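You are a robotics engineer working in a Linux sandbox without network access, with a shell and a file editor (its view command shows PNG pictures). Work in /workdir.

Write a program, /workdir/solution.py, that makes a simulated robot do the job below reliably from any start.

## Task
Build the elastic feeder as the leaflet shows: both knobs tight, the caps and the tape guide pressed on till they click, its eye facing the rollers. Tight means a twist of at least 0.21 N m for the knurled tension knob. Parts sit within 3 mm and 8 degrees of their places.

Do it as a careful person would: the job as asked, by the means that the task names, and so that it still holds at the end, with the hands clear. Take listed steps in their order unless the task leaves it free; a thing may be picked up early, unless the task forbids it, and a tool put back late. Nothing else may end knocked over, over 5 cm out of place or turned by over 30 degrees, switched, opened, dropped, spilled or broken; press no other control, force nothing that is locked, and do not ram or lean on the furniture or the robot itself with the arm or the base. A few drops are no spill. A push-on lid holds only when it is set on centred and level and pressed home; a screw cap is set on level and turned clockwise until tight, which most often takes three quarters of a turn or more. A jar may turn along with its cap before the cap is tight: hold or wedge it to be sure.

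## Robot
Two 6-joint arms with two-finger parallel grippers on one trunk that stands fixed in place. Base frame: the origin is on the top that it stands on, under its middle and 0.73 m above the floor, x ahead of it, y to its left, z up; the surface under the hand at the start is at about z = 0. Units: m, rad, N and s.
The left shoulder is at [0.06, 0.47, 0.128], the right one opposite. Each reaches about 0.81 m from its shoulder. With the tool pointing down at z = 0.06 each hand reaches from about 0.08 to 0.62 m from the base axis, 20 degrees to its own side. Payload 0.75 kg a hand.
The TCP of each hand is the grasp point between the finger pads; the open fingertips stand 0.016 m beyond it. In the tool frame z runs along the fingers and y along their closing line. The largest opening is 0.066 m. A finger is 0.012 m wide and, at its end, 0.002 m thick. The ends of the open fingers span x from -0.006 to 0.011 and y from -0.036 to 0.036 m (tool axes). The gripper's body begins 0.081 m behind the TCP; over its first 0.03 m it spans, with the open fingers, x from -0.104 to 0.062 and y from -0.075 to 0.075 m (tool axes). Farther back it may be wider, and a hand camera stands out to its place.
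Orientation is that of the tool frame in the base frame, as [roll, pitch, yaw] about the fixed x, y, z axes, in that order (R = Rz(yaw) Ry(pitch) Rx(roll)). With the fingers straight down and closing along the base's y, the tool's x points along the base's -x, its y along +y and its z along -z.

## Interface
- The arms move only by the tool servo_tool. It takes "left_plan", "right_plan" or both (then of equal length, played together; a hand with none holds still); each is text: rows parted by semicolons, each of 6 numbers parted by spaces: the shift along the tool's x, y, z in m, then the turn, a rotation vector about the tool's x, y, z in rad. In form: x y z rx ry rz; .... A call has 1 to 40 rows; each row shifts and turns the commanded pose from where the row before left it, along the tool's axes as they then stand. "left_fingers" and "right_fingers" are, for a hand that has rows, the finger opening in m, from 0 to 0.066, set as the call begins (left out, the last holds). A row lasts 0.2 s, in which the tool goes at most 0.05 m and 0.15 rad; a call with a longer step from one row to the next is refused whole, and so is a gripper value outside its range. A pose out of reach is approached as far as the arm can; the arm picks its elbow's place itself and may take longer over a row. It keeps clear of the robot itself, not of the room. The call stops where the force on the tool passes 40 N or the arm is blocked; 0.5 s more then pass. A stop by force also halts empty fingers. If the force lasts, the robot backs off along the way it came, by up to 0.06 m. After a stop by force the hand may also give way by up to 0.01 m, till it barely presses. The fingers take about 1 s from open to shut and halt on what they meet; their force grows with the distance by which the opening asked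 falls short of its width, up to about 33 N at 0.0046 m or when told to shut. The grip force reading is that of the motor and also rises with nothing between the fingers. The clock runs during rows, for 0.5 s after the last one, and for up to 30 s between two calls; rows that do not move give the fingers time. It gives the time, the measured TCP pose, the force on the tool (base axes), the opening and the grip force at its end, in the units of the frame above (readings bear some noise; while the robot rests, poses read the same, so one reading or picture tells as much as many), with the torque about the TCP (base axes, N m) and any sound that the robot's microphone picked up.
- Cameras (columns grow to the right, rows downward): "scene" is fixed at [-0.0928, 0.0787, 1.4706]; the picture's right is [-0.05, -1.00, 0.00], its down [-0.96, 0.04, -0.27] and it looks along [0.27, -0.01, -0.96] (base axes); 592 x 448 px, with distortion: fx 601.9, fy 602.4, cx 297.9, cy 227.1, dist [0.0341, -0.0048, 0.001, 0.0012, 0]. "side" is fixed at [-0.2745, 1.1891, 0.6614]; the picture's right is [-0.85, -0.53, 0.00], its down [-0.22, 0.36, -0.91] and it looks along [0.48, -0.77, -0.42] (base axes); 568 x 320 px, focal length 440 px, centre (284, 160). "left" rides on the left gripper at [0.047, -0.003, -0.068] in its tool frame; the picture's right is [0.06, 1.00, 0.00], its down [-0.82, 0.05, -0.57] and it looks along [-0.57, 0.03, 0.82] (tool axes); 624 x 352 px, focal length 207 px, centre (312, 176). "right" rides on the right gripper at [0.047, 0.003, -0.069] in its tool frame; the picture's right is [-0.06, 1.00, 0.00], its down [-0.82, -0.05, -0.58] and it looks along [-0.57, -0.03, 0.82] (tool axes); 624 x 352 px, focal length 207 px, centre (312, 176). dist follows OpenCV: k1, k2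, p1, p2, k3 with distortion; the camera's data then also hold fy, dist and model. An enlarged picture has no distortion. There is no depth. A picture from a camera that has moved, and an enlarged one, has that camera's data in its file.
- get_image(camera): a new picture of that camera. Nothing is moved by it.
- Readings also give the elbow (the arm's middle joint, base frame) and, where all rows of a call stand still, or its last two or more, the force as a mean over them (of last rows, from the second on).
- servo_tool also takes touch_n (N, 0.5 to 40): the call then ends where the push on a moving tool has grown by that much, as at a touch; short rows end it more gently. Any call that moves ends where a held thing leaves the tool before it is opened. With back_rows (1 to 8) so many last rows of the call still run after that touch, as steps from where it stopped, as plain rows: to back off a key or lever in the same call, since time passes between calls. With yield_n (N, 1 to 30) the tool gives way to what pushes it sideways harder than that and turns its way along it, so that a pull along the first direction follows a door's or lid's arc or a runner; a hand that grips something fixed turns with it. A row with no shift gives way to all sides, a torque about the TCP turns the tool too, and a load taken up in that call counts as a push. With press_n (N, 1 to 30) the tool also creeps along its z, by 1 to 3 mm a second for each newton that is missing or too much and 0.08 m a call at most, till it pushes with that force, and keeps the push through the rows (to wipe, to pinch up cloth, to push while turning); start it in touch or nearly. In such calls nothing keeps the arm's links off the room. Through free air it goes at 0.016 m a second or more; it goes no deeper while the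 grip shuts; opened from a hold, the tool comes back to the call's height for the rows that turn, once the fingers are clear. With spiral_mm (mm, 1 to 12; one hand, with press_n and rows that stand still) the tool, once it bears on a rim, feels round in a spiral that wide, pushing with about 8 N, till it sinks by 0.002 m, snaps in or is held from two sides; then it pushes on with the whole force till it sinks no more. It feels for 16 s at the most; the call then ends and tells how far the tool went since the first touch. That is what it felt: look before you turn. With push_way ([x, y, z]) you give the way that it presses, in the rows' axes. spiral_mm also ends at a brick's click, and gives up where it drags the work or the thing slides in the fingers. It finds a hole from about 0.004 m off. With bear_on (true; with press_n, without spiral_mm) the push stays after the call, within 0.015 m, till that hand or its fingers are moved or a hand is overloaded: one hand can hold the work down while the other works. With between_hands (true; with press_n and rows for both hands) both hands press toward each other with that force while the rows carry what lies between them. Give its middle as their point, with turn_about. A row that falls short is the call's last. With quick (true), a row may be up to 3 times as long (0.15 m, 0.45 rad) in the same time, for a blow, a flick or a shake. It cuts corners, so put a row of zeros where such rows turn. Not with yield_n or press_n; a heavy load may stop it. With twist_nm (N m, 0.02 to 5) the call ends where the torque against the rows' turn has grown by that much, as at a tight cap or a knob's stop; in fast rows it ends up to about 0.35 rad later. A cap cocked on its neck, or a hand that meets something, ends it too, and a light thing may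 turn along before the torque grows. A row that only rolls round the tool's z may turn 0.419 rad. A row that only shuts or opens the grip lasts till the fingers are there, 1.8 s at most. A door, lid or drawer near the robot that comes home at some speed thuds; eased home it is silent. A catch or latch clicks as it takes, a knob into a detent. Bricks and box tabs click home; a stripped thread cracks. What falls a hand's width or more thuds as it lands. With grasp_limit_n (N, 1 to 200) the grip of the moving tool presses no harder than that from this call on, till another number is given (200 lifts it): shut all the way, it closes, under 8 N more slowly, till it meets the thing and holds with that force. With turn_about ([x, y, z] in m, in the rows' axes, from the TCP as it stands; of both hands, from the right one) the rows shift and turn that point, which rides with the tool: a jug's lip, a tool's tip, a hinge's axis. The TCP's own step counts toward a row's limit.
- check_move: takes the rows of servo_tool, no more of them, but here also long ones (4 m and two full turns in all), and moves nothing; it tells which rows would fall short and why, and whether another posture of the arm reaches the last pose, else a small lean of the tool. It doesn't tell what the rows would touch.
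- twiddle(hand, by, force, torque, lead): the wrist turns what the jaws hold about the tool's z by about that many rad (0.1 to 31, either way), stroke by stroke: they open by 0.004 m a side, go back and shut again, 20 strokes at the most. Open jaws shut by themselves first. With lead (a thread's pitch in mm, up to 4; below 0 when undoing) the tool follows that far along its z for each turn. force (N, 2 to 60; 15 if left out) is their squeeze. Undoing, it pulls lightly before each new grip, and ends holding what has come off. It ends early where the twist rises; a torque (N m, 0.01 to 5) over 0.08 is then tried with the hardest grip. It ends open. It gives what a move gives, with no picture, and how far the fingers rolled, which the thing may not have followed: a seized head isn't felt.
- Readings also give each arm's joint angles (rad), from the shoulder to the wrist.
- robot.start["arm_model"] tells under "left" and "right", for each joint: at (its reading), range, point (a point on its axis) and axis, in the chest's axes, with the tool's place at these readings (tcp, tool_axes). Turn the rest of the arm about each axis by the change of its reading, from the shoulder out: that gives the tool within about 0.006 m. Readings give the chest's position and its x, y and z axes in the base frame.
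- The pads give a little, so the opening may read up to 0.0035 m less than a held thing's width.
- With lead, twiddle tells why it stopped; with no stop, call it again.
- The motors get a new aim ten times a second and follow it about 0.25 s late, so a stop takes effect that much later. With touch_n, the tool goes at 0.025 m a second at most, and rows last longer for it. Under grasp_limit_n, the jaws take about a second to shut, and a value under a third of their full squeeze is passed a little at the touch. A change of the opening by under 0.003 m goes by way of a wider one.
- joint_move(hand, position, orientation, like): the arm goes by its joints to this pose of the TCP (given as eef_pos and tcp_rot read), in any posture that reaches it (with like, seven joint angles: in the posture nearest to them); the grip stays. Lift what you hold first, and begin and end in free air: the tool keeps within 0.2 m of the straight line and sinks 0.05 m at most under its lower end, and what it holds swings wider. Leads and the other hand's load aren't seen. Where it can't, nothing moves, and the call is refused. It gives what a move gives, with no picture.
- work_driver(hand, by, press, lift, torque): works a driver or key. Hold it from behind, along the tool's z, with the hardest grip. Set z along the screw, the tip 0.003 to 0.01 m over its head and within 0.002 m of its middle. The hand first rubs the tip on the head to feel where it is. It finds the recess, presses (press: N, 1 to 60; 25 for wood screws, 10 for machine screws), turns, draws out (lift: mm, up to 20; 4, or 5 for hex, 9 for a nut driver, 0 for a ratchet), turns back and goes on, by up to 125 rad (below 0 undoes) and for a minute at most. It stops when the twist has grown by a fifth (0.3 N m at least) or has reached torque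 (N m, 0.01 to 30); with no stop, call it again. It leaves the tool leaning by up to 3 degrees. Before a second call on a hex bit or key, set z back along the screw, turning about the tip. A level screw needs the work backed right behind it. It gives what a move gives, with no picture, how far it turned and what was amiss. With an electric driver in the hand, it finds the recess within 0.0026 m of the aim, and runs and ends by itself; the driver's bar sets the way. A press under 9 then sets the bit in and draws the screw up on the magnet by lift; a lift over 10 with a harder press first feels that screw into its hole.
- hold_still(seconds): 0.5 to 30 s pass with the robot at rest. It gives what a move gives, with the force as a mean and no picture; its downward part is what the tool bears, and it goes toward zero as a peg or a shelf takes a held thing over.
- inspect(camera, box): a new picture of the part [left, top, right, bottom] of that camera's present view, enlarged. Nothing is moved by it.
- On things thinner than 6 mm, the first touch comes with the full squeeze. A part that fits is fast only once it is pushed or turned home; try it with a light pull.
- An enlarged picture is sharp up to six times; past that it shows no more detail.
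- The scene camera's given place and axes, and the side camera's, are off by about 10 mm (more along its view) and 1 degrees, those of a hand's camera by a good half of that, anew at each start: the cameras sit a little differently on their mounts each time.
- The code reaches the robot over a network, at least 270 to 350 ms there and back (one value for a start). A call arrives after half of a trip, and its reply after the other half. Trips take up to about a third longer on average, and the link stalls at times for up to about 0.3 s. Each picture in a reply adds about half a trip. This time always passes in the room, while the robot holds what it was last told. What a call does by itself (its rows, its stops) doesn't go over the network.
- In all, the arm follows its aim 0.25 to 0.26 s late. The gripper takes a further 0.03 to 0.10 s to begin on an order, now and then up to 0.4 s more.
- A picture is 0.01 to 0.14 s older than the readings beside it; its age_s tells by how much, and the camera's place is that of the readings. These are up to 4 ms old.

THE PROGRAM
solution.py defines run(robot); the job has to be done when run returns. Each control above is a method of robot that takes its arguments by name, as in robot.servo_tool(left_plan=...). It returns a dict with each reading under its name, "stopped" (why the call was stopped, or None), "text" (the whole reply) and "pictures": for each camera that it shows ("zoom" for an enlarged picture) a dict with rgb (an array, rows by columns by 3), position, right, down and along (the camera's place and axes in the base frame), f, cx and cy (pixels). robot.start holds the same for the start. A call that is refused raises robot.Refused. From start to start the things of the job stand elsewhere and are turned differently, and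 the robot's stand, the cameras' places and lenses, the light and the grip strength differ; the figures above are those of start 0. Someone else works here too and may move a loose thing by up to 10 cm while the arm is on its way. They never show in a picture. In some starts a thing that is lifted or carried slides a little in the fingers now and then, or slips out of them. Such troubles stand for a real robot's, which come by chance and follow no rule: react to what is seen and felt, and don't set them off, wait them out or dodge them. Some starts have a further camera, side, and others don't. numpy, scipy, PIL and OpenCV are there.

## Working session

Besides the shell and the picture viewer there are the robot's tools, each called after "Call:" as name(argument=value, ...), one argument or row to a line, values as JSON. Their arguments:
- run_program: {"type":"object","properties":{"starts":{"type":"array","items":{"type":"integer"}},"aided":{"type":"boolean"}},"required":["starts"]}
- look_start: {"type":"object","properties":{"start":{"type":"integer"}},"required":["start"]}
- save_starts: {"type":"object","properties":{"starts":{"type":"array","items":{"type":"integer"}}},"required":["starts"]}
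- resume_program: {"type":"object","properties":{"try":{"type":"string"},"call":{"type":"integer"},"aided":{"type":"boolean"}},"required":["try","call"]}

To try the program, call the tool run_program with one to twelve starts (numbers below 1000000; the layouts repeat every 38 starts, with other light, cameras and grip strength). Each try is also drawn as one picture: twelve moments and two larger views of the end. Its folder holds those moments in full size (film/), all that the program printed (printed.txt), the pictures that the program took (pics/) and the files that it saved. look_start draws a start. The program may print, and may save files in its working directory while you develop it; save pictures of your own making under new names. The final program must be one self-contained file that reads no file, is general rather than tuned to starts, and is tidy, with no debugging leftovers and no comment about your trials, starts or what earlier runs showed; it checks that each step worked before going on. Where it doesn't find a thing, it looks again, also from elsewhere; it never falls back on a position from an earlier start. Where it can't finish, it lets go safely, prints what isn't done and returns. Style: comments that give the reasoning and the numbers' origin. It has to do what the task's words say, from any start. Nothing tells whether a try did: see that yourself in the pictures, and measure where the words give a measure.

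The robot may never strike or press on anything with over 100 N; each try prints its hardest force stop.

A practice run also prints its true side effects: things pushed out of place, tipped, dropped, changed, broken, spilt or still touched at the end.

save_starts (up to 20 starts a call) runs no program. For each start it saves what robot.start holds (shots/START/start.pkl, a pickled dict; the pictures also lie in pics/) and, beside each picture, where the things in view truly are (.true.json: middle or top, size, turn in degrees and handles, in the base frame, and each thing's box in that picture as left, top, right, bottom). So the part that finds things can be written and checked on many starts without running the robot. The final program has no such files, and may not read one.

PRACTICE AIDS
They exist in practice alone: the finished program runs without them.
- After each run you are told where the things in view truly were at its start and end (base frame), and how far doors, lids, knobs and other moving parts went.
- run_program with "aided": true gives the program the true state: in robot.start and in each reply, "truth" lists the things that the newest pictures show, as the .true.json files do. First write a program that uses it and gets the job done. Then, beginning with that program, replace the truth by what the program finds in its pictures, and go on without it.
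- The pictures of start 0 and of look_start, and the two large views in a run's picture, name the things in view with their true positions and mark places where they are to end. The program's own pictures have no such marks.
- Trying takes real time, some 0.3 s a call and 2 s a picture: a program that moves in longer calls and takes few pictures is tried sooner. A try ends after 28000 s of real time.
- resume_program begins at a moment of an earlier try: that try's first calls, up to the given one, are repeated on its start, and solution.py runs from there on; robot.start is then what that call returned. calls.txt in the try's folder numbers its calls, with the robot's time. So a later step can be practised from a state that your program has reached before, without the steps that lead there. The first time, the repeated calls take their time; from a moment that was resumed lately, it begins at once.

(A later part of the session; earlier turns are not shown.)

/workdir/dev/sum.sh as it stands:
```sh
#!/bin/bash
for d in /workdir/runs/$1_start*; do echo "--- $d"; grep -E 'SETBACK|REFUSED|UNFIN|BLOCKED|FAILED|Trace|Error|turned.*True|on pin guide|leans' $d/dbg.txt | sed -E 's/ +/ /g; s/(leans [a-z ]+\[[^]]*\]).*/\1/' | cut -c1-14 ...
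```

Call:
run_program(
  starts=[195,215,208,206,204,196,199,200,201,203],
)

```text
start 195: the program ran to its end; ended at 1679 s after 851 calls; force stops 0; side effects: none; picture: runs/033_start195/film.png
truly, at the start (base frame, m): feeder base middle [0.209, 0.108, 0.052], turned -10.0 degrees; brake pad middle [0.457, 0.229, 0.004], turned 176.0 degrees; spool plate middle [0.366, 0.341, 0.005], turned 32.0 degrees; black elastic spool middle [0.485, 0.444, 0.026], turned -47.0 degrees; spool collar middle [0.402, 0.1, 0.006], turned 93.0 degrees; brake pad middle [0.219, 0.387, 0.004], turned -179.0 degrees; spool plate middle [0.157, 0.294, 0.005], turned -132.0 degrees; white elastic spool middle [0.387, 0.513, 0.026], turned 76.0 degrees; spool collar middle [0.468, 0.123, 0.006], turned -6.0 degrees; small roller middle [0.459, -0.315, 0.015], turned -37.0 degrees; large roller middle [0.527, -0.204, 0.015], turned 155.0 degrees; small roller middle [0.138, -0.308, 0.015], turned 147.0 degrees; roller bridge middle [0.243, -0.026, 0.005], turned 80.0 degrees; knurled tension knob middle [0.161, -0.108, 0.008], turned 145.0 degrees; knurled tension knob middle [0.583, -0.16, 0.008], turned -110.0 degrees; pin cap middle [0.367, -0.024, 0.009], turned -58.0 degrees
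truly, at the end (base frame, m): feeder base middle [0.209, 0.108, 0.052], turned -10.0 degrees; brake pad middle [0.115, 0.135, 0.017], turned 146.0 degrees; spool plate middle [0.114, 0.135, 0.025], turned -6.0 degrees; black elastic spool middle [0.114, 0.136, 0.056], turned -126.0 degrees; spool collar middle [0.114, 0.136, 0.088], turned 57.0 degrees; brake pad middle [0.194, 0.122, 0.017], turned 142.0 degrees; spool plate middle [0.193, 0.122, 0.025], turned -142.0 degrees; white elastic spool middle [0.193, 0.122, 0.056], turned 16.0 degrees; spool collar middle [0.193, 0.122, 0.088], turned 68.0 degrees; small roller middle [0.265, 0.056, 0.028], turned 36.0 degrees; large roller middle [0.273, 0.097, 0.028], turned -163.0 degrees; small roller middle [0.28, 0.139, 0.028], turned -84.0 degrees; roller bridge middle [0.273, 0.096, 0.048], turned -10.0 degrees; knurled tension knob middle [0.115, 0.136, 0.101], turned 121.0 degrees; knurled tension knob middle [0.193, 0.122, 0.101], turned -86.0 degrees; pin cap middle [0.279, 0.138, 0.061], turned -48.0 degrees
The feeder is built.

start 215: the program ran to its end; ended at 1727 s after 961 calls; force stops 0; side effects: none; picture: runs/033_start215/film.png
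truly, at the start (base frame, m): feeder base middle [0.325, -0.11, 0.052], turned -90.0 degrees; brake pad middle [0.561, 0.188, 0.004], turned -116.0 degrees; spool plate middle [0.559, 0.306, 0.005], turned -23.0 degrees; black elastic spool middle [0.228, 0.394, 0.026], turned 112.0 degrees; spool collar middle [0.481, 0.25, 0.006], turned -119.0 degrees; brake pad middle [0.43, 0.006, 0.004], turned 28.0 degrees; spool plate middle [0.422, 0.099, 0.005], turned -111.0 degrees; white elastic spool middle [0.21, 0.199, 0.026], turned -79.0 degrees; spool collar middle [0.294, 0.082, 0.006], turned -135.0 degrees; small roller middle [0.44, -0.049, 0.015], turned -171.0 degrees; large roller middle [0.467, -0.127, 0.015], turned -161.0 degrees; small roller middle [0.346, -0.334, 0.015], turned 176.0 degrees; roller bridge middle [0.182, -0.269, 0.005], turned 101.0 degrees; knurled tension knob middle [0.631, -0.398, 0.008], turned -159.0 degrees; knurled tension knob middle [0.509, -0.453, 0.008], turned -104.0 degrees; pin cap middle [0.42, -0.115, 0.009], turned -103.0 degrees
truly, at the end (base frame, m): feeder base middle [0.325, -0.11, 0.052], turned -90.0 degrees; brake pad middle [0.337, -0.091, 0.017], turned -135.0 degrees; spool plate middle [0.337, -0.092, 0.025], turned 62.0 degrees; black elastic spool middle [0.337, -0.012, 0.056], turned -168.0 degrees; spool collar middle [0.337, -0.012, 0.088], turned -150.0 degrees; brake pad middle [0.337, -0.012, 0.017], turned -14.0 degrees; spool plate middle [0.337, -0.012, 0.025], turned -132.0 degrees; white elastic spool middle [0.337, -0.092, 0.056], turned -131.0 degrees; spool collar middle [0.337, -0.091, 0.088], turned -125.0 degrees; small roller middle [0.367, -0.173, 0.028], turned 158.0 degrees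; large roller middle [0.325, -0.174, 0.028], turned 98.0 degrees; small roller middle [0.283, -0.173, 0.028], turned -144.0 degrees; roller bridge middle [0.325, -0.175, 0.048], turned 90.0 degrees; knurled tension knob middle [0.337, -0.092, 0.101], turned -71.0 degrees; knurled tension knob middle [0.337, -0.012, 0.101], turned -69.0 degrees; pin cap middle [0.367, -0.174, 0.061], turned -98.0 degrees
The feeder is built.

start 208: the program ran to its end; ended at 1749 s after 1022 calls; force stops 1, the hardest at 40 N; side effects: none; picture: runs/033_start208/film.png
truly, at the start (base frame, m): feeder base middle [0.42, -0.003, 0.052], turned -99.0 degrees; brake pad middle [0.267, 0.349, 0.004], turned -134.0 degrees; spool plate middle [0.236, 0.016, 0.005], turned -74.0 degrees; black elastic spool middle [0.535, 0.265, 0.026], turned 89.0 degrees; spool collar middle [0.617, 0.309, 0.006], turned 92.0 degrees; brake pad middle [0.372, 0.398, 0.004], turned -21.0 degrees; spool plate middle [0.322, 0.205, 0.005], turned -175.0 degrees; white elastic spool middle [0.129, 0.017, 0.026], turned 44.0 degrees; spool collar middle [0.155, 0.301, 0.006], turned -171.0 degrees; small roller middle [0.417, -0.388, 0.015], turned 52.0 degrees; large roller middle [0.271, -0.227, 0.015], turned -59.0 degrees; small roller middle [0.557, -0.282, 0.015], turned -2.0 degrees; roller bridge middle [0.189, -0.36, 0.005], turned -7.0 degrees; knurled tension knob middle [0.337, -0.264, 0.008], turned -63.0 degrees; knurled tension knob middle [0.445, -0.204, 0.008], turned 16.0 degrees; pin cap middle [0.277, -0.133, 0.009], turned -110.0 degrees
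truly, at the end (base frame, m): feeder base middle [0.42, -0.002, 0.052], turned -98.0 degrees; brake pad middle [0.435, 0.014, 0.017], turned -101.0 degrees; spool plate middle [0.435, 0.014, 0.025], turned -63.0 degrees; black elastic spool middle [0.446, 0.093, 0.056], turned 141.0 degrees; spool collar middle [0.446, 0.093, 0.088], turned 65.0 degrees; brake pad middle [0.446, 0.093, 0.017], turned 48.0 degrees; spool plate middle [0.446, 0.093, 0.025], turned 177.0 degrees; white elastic spool middle [0.435, 0.014, 0.056], turned 86.0 degrees; spool collar middle [0.434, 0.013, 0.088], turned 52.0 degrees; small roller middle [0.369, -0.059, 0.028], turned 85.0 degrees; large roller middle [0.41, -0.066, 0.028], turned -76.0 degrees; small roller middle [0.452, -0.071, 0.028], turned -82.0 degrees; roller bridge middle [0.411, -0.066, 0.048], turned 81.0 degrees; knurled tension knob middle [0.446, 0.093, 0.101], turned -17.0 degrees; knurled tension knob middle [0.434, 0.014, 0.101], turned 21.0 degrees; pin cap middle [0.369, -0.06, 0.061], turned -107.0 degrees
The feeder is built.

start 206: the program ran to its end; ended at 1806 s after 963 calls; force stops 0; side effects: none; picture: runs/033_start206/film.png
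truly, at the start (base frame, m): feeder base middle [0.331, 0.074, 0.052], turned 2.0 degrees; brake pad middle [0.447, 0.206, 0.004], turned -134.0 degrees; spool plate middle [0.222, 0.25, 0.005], turned 22.0 degrees; black elastic spool middle [0.335, 0.461, 0.026], turned -27.0 degrees; spool collar middle [0.572, 0.445, 0.006], turned -21.0 degrees; brake pad middle [0.312, 0.23, 0.004], turned -97.0 degrees; spool plate middle [0.221, 0.482, 0.005], turned 7.0 degrees; white elastic spool middle [0.469, 0.511, 0.026], turned 23.0 degrees; spool collar middle [0.371, 0.357, 0.006], turned 144.0 degrees; small roller middle [0.235, -0.152, 0.015], turned 13.0 degrees; large roller middle [0.359, -0.101, 0.015], turned 41.0 degrees; small roller middle [0.373, -0.199, 0.015], turned 82.0 degrees; roller bridge middle [0.501, -0.255, 0.005], turned 98.0 degrees; knurled tension knob middle [0.397, -0.384, 0.008], turned -175.0 degrees; knurled tension knob middle [0.288, -0.165, 0.008], turned 68.0 degrees; pin cap middle [0.562, -0.311, 0.009], turned -28.0 degrees
truly, at the end (base frame, m): feeder base middle [0.331, 0.074, 0.052], turned 2.0 degrees; brake pad middle [0.312, 0.085, 0.017], turned -142.0 degrees; spool plate middle [0.233, 0.082, 0.025], turned -6.0 degrees; black elastic spool middle [0.233, 0.083, 0.056], turned -95.0 degrees; spool collar middle [0.313, 0.085, 0.088], turned -78.0 degrees; brake pad middle [0.233, 0.082, 0.017], turned -125.0 degrees; spool plate middle [0.313, 0.085, 0.025], turned -41.0 degrees; white elastic spool middle [0.313, 0.085, 0.056], turned -26.0 degrees; spool collar middle [0.232, 0.082, 0.088], turned 95.0 degrees; small roller middle [0.394, 0.118, 0.028], turned 26.0 degrees; large roller middle [0.395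, 0.076, 0.028], turned 97.0 degrees; small roller middle [0.396, 0.035, 0.028], turned -116.0 degrees; roller bridge middle [0.395, 0.077, 0.048], turned -178.0 degrees; knurled tension knob middle [0.232, 0.082, 0.101], turned -170.0 degrees; knurled tension knob middle [0.312, 0.085, 0.101], turned 73.0 degrees; pin cap middle [0.396, 0.034, 0.061], turned 4.0 degrees
The feeder is built.

start 204: the program ran to its end; ended at 1674 s after 922 calls; force stops 0; side effects: none; picture: runs/033_start204/film.png
truly, at the start (base frame, m): feeder base middle [0.26, 0.077, 0.052], turned -89.0 degrees; brake pad middle [0.299, 0.485, 0.004], turned -34.0 degrees; spool plate middle [0.39, 0.432, 0.005], turned -139.0 degrees; black elastic spool middle [0.355, 0.299, 0.026], turned -117.0 degrees; spool collar middle [0.416, 0.171, 0.006], turned 84.0 degrees; brake pad middle [0.398, 0.064, 0.004], turned -15.0 degrees; spool plate middle [0.498, 0.363, 0.005], turned -178.0 degrees; white elastic spool middle [0.512, 0.462, 0.026], turned 84.0 degrees; spool collar middle [0.079, 0.277, 0.006], turned -17.0 degrees; small roller middle [0.381, 0.123, 0.015], turned 44.0 degrees; large roller middle [0.4, -0.16, 0.015], turned -59.0 degrees; small roller middle [0.398, -0.072, 0.015], turned -79.0 degrees; roller bridge middle [0.3, -0.217, 0.005], turned -103.0 degrees; knurled tension knob middle [0.3, -0.289, 0.008], turned -115.0 degrees; knurled tension knob middle [0.411, -0.427, 0.008], turned 27.0 degrees; pin cap middle [0.276, -0.34, 0.009], turned -112.0 degrees
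truly, at the end (base frame, m): feeder base middle [0.26, 0.077, 0.052], turned -89.0 degrees; brake pad middle [0.27, 0.174, 0.017], turned -93.0 degrees; spool plate middle [0.27, 0.175, 0.025], turned 173.0 degrees; black elastic spool middle [0.27, 0.175, 0.056], turned -146.0 degrees; spool plate middle [0.272, 0.094, 0.025], turned 133.0 degrees; white elastic spool middle [0.272, 0.095, 0.056], turned 25.0 degrees; spool collar middle [0.272, 0.095, 0.088], turned 14.0 degrees; small roller middle [0.304, 0.013, 0.028], turned 66.0 degrees; large roller middle [0.262, 0.013, 0.028], turned -87.0 degrees; small roller middle [0.219, 0.012, 0.028], turned -38.0 degrees; roller bridge middle [0.262, 0.013, 0.048], turned -89.0 degrees; knurled tension knob middle [0.272, 0.095, 0.101], turned -68.0 degrees; knurled tension knob middle [0.27, 0.175, 0.101], turned 105.0 degrees; pin cap middle [0.22, 0.012, 0.061], turned -71.0 degrees; pin cap middle [0.304, 0.014, 0.061], turned 15.0 degrees; tape guide middle [0.263, -0.043, 0.035], turned 92.0 degrees
The feeder is built.

start 196: the program ran to its end; ended at 1631 s after 910 calls; force stops 0; side effects: none; picture: runs/033_start196/film.png
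truly, at the start (base frame, m): feeder base middle [0.31, 0.022, 0.052], turned -87.0 degrees; brake pad middle [0.43, 0.117, 0.004], turned -117.0 degrees; spool plate middle [0.238, 0.438, 0.005], turned -86.0 degrees; black elastic spool middle [0.604, 0.329, 0.026], turned 111.0 degrees; spool collar middle [0.352, 0.34, 0.006], turned 127.0 degrees; brake pad middle [0.401, 0.219, 0.004], turned -171.0 degrees; spool plate middle [0.317, 0.448, 0.005], turned 7.0 degrees; white elastic spool middle [0.192, 0.227, 0.026], turned 98.0 degrees; spool collar middle [0.496, 0.364, 0.006], turned 105.0 degrees; small roller middle [0.182, -0.291, 0.015], turned -154.0 degrees; large roller middle [0.252, -0.364, 0.015], turned 78.0 degrees; small roller middle [0.49, -0.088, 0.015], turned 38.0 degrees; roller bridge middle [0.42, -0.394, 0.005], turned -66.0 degrees; knurled tension knob middle [0.29, -0.174, 0.008], turned 97.0 degrees; knurled tension knob middle [0.342, -0.246, 0.008], turned -142.0 degrees; pin cap middle [0.412, 0.015, 0.009], turned 69.0 degrees
truly, at the end (base frame, m): feeder base middle [0.31, 0.022, 0.052], turned -87.0 degrees; brake pad middle [0.321, 0.04, 0.017], turned -133.0 degrees; spool plate middle [0.321, 0.04, 0.025], turned -135.0 degrees; black elastic spool middle [0.317, 0.12, 0.056], turned -67.0 degrees; spool collar middle [0.317, 0.12, 0.088], turned 98.0 degrees; brake pad middle [0.317, 0.121, 0.017], turned 173.0 degrees; spool plate middle [0.317, 0.12, 0.025], turned -40.0 degrees; white elastic spool middle [0.321, 0.04, 0.056], turned 101.0 degrees; spool collar middle [0.321, 0.04, 0.088], turned 57.0 degrees; small roller middle [0.271, -0.044, 0.028], turned -150.0 degrees; large roller middle [0.313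, -0.042, 0.028], turned 90.0 degrees; small roller middle [0.355, -0.04, 0.028], turned 31.0 degrees; roller bridge middle [0.312, -0.042, 0.048], turned -87.0 degrees; knurled tension knob middle [0.321, 0.04, 0.101], turned 84.0 degrees; knurled tension knob middle [0.317, 0.12, 0.101], turned -112.0 degrees; pin cap middle [0.271, -0.044, 0.061], turned 44.0 degrees
The feeder is built.

start 199: the program ran to its end; ended at 1783 s after 947 calls; force stops 0; side effects: none; picture: runs/033_start199/film.png
truly, at the start (base frame, m): feeder base middle [0.202, 0.147, 0.052], turned 78.0 degrees; brake pad middle [0.42, 0.28, 0.004], turned 176.0 degrees; spool plate middle [0.398, 0.513, 0.005], turned 78.0 degrees; black elastic spool middle [0.214, 0.557, 0.026], turned -87.0 degrees; spool collar middle [0.416, -0.035, 0.006], turned -64.0 degrees; brake pad middle [0.408, 0.07, 0.004], turned -60.0 degrees; spool plate middle [0.432, 0.387, 0.005], turned 63.0 degrees; white elastic spool middle [0.23, 0.427, 0.026], turned -16.0 degrees; spool collar middle [0.329, 0.32, 0.006], turned 179.0 degrees; small roller middle [0.474, -0.176, 0.015], turned -77.0 degrees; large roller middle [0.36, -0.068, 0.015], turned 11.0 degrees; small roller middle [0.333, -0.129, 0.015], turned 40.0 degrees; roller bridge middle [0.191, -0.053, 0.005], turned 104.0 degrees; knurled tension knob middle [0.444, -0.376, 0.008], turned 47.0 degrees; knurled tension knob middle [0.242, -0.27, 0.008], turned 127.0 degrees; pin cap middle [0.479, -0.235, 0.009], turned -121.0 degrees
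truly, at the end (base frame, m): feeder base middle [0.202, 0.147, 0.052], turned 78.0 degrees; brake pad middle [0.187, 0.132, 0.017], turned 134.0 degrees; spool plate middle [0.186, 0.131, 0.025], turned 6.0 degrees; black elastic spool middle [0.17, 0.053, 0.056], turned 161.0 degrees; spool collar middle [0.17, 0.054, 0.088], turned -37.0 degrees; brake pad middle [0.17, 0.053, 0.017], turned -87.0 degrees; spool plate middle [0.17, 0.053, 0.025], turned 1.0 degrees; white elastic spool middle [0.186, 0.131, 0.056], turned -68.0 degrees; spool collar middle [0.186, 0.131, 0.088], turned 133.0 degrees; small roller middle [0.174, 0.218, 0.028], turned -19.0 degrees; large roller middle [0.215, 0.209, 0.028], turned 31.0 degrees; small roller middle [0.256, 0.201, 0.028], turned 0.0 degrees; roller bridge middle [0.214, 0.21, 0.048], turned 79.0 degrees; knurled tension knob middle [0.186, 0.132, 0.101], turned 82.0 degrees; knurled tension knob middle [0.17, 0.054, 0.101], turned 130.0 degrees; pin cap middle [0.174, 0.218, 0.061], turned -70.0 degrees
The feeder is built.

start 200: the program ran to its end; ended at 1795 s after 931 calls; force stops 0; side effects: none; picture: runs/033_start200/film.png
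truly, at the start (base frame, m): feeder base middle [0.247, 0.038, 0.052], turned 87.0 degrees; brake pad middle [0.247, 0.334, 0.004], turned -122.0 degrees; spool plate middle [0.403, 0.213, 0.005], turned 12.0 degrees; black elastic spool middle [0.097, 0.196, 0.026], turned 139.0 degrees; spool collar middle [0.408, 0.461, 0.006], turned -15.0 degrees; brake pad middle [0.361, 0.009, 0.004], turned 72.0 degrees; spool plate middle [0.39, 0.089, 0.005], turned 120.0 degrees; white elastic spool middle [0.102, 0.313, 0.026], turned 55.0 degrees; spool collar middle [0.406, 0.306, 0.006], turned 128.0 degrees; small roller middle [0.371, -0.218, 0.015], turned 62.0 degrees; large roller middle [0.14, -0.153, 0.015], turned -15.0 degrees; small roller middle [0.438, -0.015, 0.015], turned 127.0 degrees; roller bridge middle [0.243, -0.369, 0.005], turned 135.0 degrees; knurled tension knob middle [0.446, -0.211, 0.008], turned -18.0 degrees; knurled tension knob middle [0.388, -0.289, 0.008], turned 161.0 degrees; pin cap middle [0.518, -0.25, 0.009], turned -139.0 degrees
truly, at the end (base frame, m): feeder base middle [0.248, 0.038, 0.052], turned 87.0 degrees; brake pad middle [0.235, 0.02, 0.017], turned -155.0 degrees; spool plate middle [0.23, -0.059, 0.025], turned -8.0 degrees; black elastic spool middle [0.23, -0.059, 0.056], turned 146.0 degrees; spool collar middle [0.23, -0.059, 0.088], turned -89.0 degrees; brake pad middle [0.229, -0.059, 0.017], turned 80.0 degrees; spool plate middle [0.235, 0.02, 0.025], turned 95.0 degrees; white elastic spool middle [0.235, 0.021, 0.056], turned 9.0 degrees; spool collar middle [0.235, 0.02, 0.088], turned 93.0 degrees; small roller middle [0.209, 0.105, 0.028], turned -132.0 degrees; large roller middle [0.251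, 0.102, 0.028], turned -28.0 degrees; small roller middle [0.293, 0.1, 0.028], turned -166.0 degrees; roller bridge middle [0.252, 0.103, 0.048], turned -93.0 degrees; knurled tension knob middle [0.235, 0.021, 0.101], turned 6.0 degrees; knurled tension knob middle [0.23, -0.059, 0.101], turned 175.0 degrees; pin cap middle [0.209, 0.105, 0.061], turned -92.0 degrees
The feeder is built.

start 201: the program ran to its end; ended at 1583 s after 861 calls; force stops 0; side effects: none; picture: runs/033_start201/film.png
truly, at the start (base frame, m): feeder base middle [0.275, -0.06, 0.052], turned -90.0 degrees; brake pad middle [0.397, 0.036, 0.004], turned -81.0 degrees; spool plate middle [0.383, 0.241, 0.005], turned 14.0 degrees; black elastic spool middle [0.076, 0.334, 0.026], turned -11.0 degrees; spool collar middle [0.379, -0.115, 0.006], turned -132.0 degrees; brake pad middle [0.117, 0.208, 0.004], turned -6.0 degrees; spool plate middle [0.377, 0.139, 0.005], turned 24.0 degrees; white elastic spool middle [0.237, 0.153, 0.026], turned 80.0 degrees; spool collar middle [0.179, 0.332, 0.006], turned -75.0 degrees; small roller middle [0.322, -0.424, 0.015], turned -33.0 degrees; large roller middle [0.619, -0.361, 0.015], turned 115.0 degrees; small roller middle [0.198, -0.326, 0.015], turned -84.0 degrees; roller bridge middle [0.468, -0.322, 0.005], turned 63.0 degrees; knurled tension knob middle [0.378, -0.179, 0.008], turned -177.0 degrees; knurled tension knob middle [0.408, -0.25, 0.008], turned 25.0 degrees; pin cap middle [0.129, -0.126, 0.009], turned 75.0 degrees
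truly, at the end (base frame, m): feeder base middle [0.275, -0.06, 0.052], turned -90.0 degrees; brake pad middle [0.288, 0.038, 0.017], turned -101.0 degrees; spool plate middle [0.288, -0.042, 0.025], turned -6.0 degrees; black elastic spool middle [0.288, 0.038, 0.056], turned -51.0 degrees; spool collar middle [0.287, 0.038, 0.088], turned -102.0 degrees; brake pad middle [0.287, -0.042, 0.017], turned 14.0 degrees; spool plate middle [0.287, 0.038, 0.025], turned 14.0 degrees; white elastic spool middle [0.287, -0.042, 0.056], turned 70.0 degrees; spool collar middle [0.287, -0.042, 0.088], turned 155.0 degrees; small roller middle [0.233, -0.123, 0.028], turned 7.0 degrees; large roller middle [0.275, -0.123, 0.028], turned -85.0 degrees; small roller middle [0.317, -0.123, 0.028], turned -94.0 degrees; roller bridge middle [0.276, -0.124, 0.048], turned 90.0 degrees; knurled tension knob middle [0.287, -0.042, 0.101], turned -161.0 degrees; knurled tension knob middle [0.287, 0.038, 0.101], turned 30.0 degrees; pin cap middle [0.233, -0.124, 0.061], turned 52.0 degrees
The feeder is built.

start 203: the program ran to its end; ended at 1604 s after 868 calls; force stops 0; side effects: none; picture: runs/033_start203/film.png
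truly, at the start (base frame, m): feeder base middle [0.281, -0.073, 0.052], turned -87.0 degrees; brake pad middle [0.21, 0.172, 0.004], turned 176.0 degrees; spool plate middle [0.4, 0.157, 0.005], turned 179.0 degrees; black elastic spool middle [0.22, 0.342, 0.026], turned 60.0 degrees; spool collar middle [0.33, 0.143, 0.006], turned 15.0 degrees; brake pad middle [0.451, 0.075, 0.004], turned 61.0 degrees; spool plate middle [0.573, 0.34, 0.005], turned -134.0 degrees; white elastic spool middle [0.394, 0.441, 0.026], turned -161.0 degrees; spool collar middle [0.394, 0.343, 0.006], turned -56.0 degrees; small roller middle [0.219, -0.428, 0.015], turned -32.0 degrees; large roller middle [0.299, -0.43, 0.015], turned -118.0 degrees; small roller middle [0.469, -0.122, 0.015], turned -45.0 degrees; roller bridge middle [0.529, -0.399, 0.005], turned -173.0 degrees; knurled tension knob middle [0.399, -0.031, 0.008], turned 13.0 degrees; knurled tension knob middle [0.366, -0.37, 0.008], turned -74.0 degrees; pin cap middle [0.596, -0.251, 0.009], turned 88.0 degrees
truly, at the end (base frame, m): feeder base middle [0.281, -0.073, 0.052], turned -87.0 degrees; brake pad middle [0.288, 0.025, 0.017], turned 168.0 degrees; spool plate middle [0.288, 0.025, 0.025], turned 150.0 degrees; black elastic spool middle [0.288, 0.026, 0.056], turned 33.0 degrees; spool collar middle [0.291, -0.055, 0.088], turned -3.0 degrees; brake pad middle [0.292, -0.055, 0.017], turned 51.0 degrees; spool plate middle [0.292, -0.055, 0.025], turned -172.0 degrees; white elastic spool middle [0.292, -0.054, 0.056], turned 141.0 degrees; spool collar middle [0.288, 0.025, 0.088], turned -104.0 degrees; small roller middle [0.326, -0.134, 0.028], turned -18.0 degrees; large roller middle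 [0.284, -0.137, 0.028], turned -86.0 degrees; small roller middle [0.242, -0.138, 0.028], turned -43.0 degrees; roller bridge middle [0.284, -0.136, 0.048], turned 93.0 degrees; knurled tension knob middle [0.292, -0.054, 0.101], turned -9.0 degrees; knurled tension knob middle [0.288, 0.026, 0.101], turned -47.0 degrees; pin cap middle [0.326, -0.134, 0.061], turned -130.0 degrees
The feeder is built.
```

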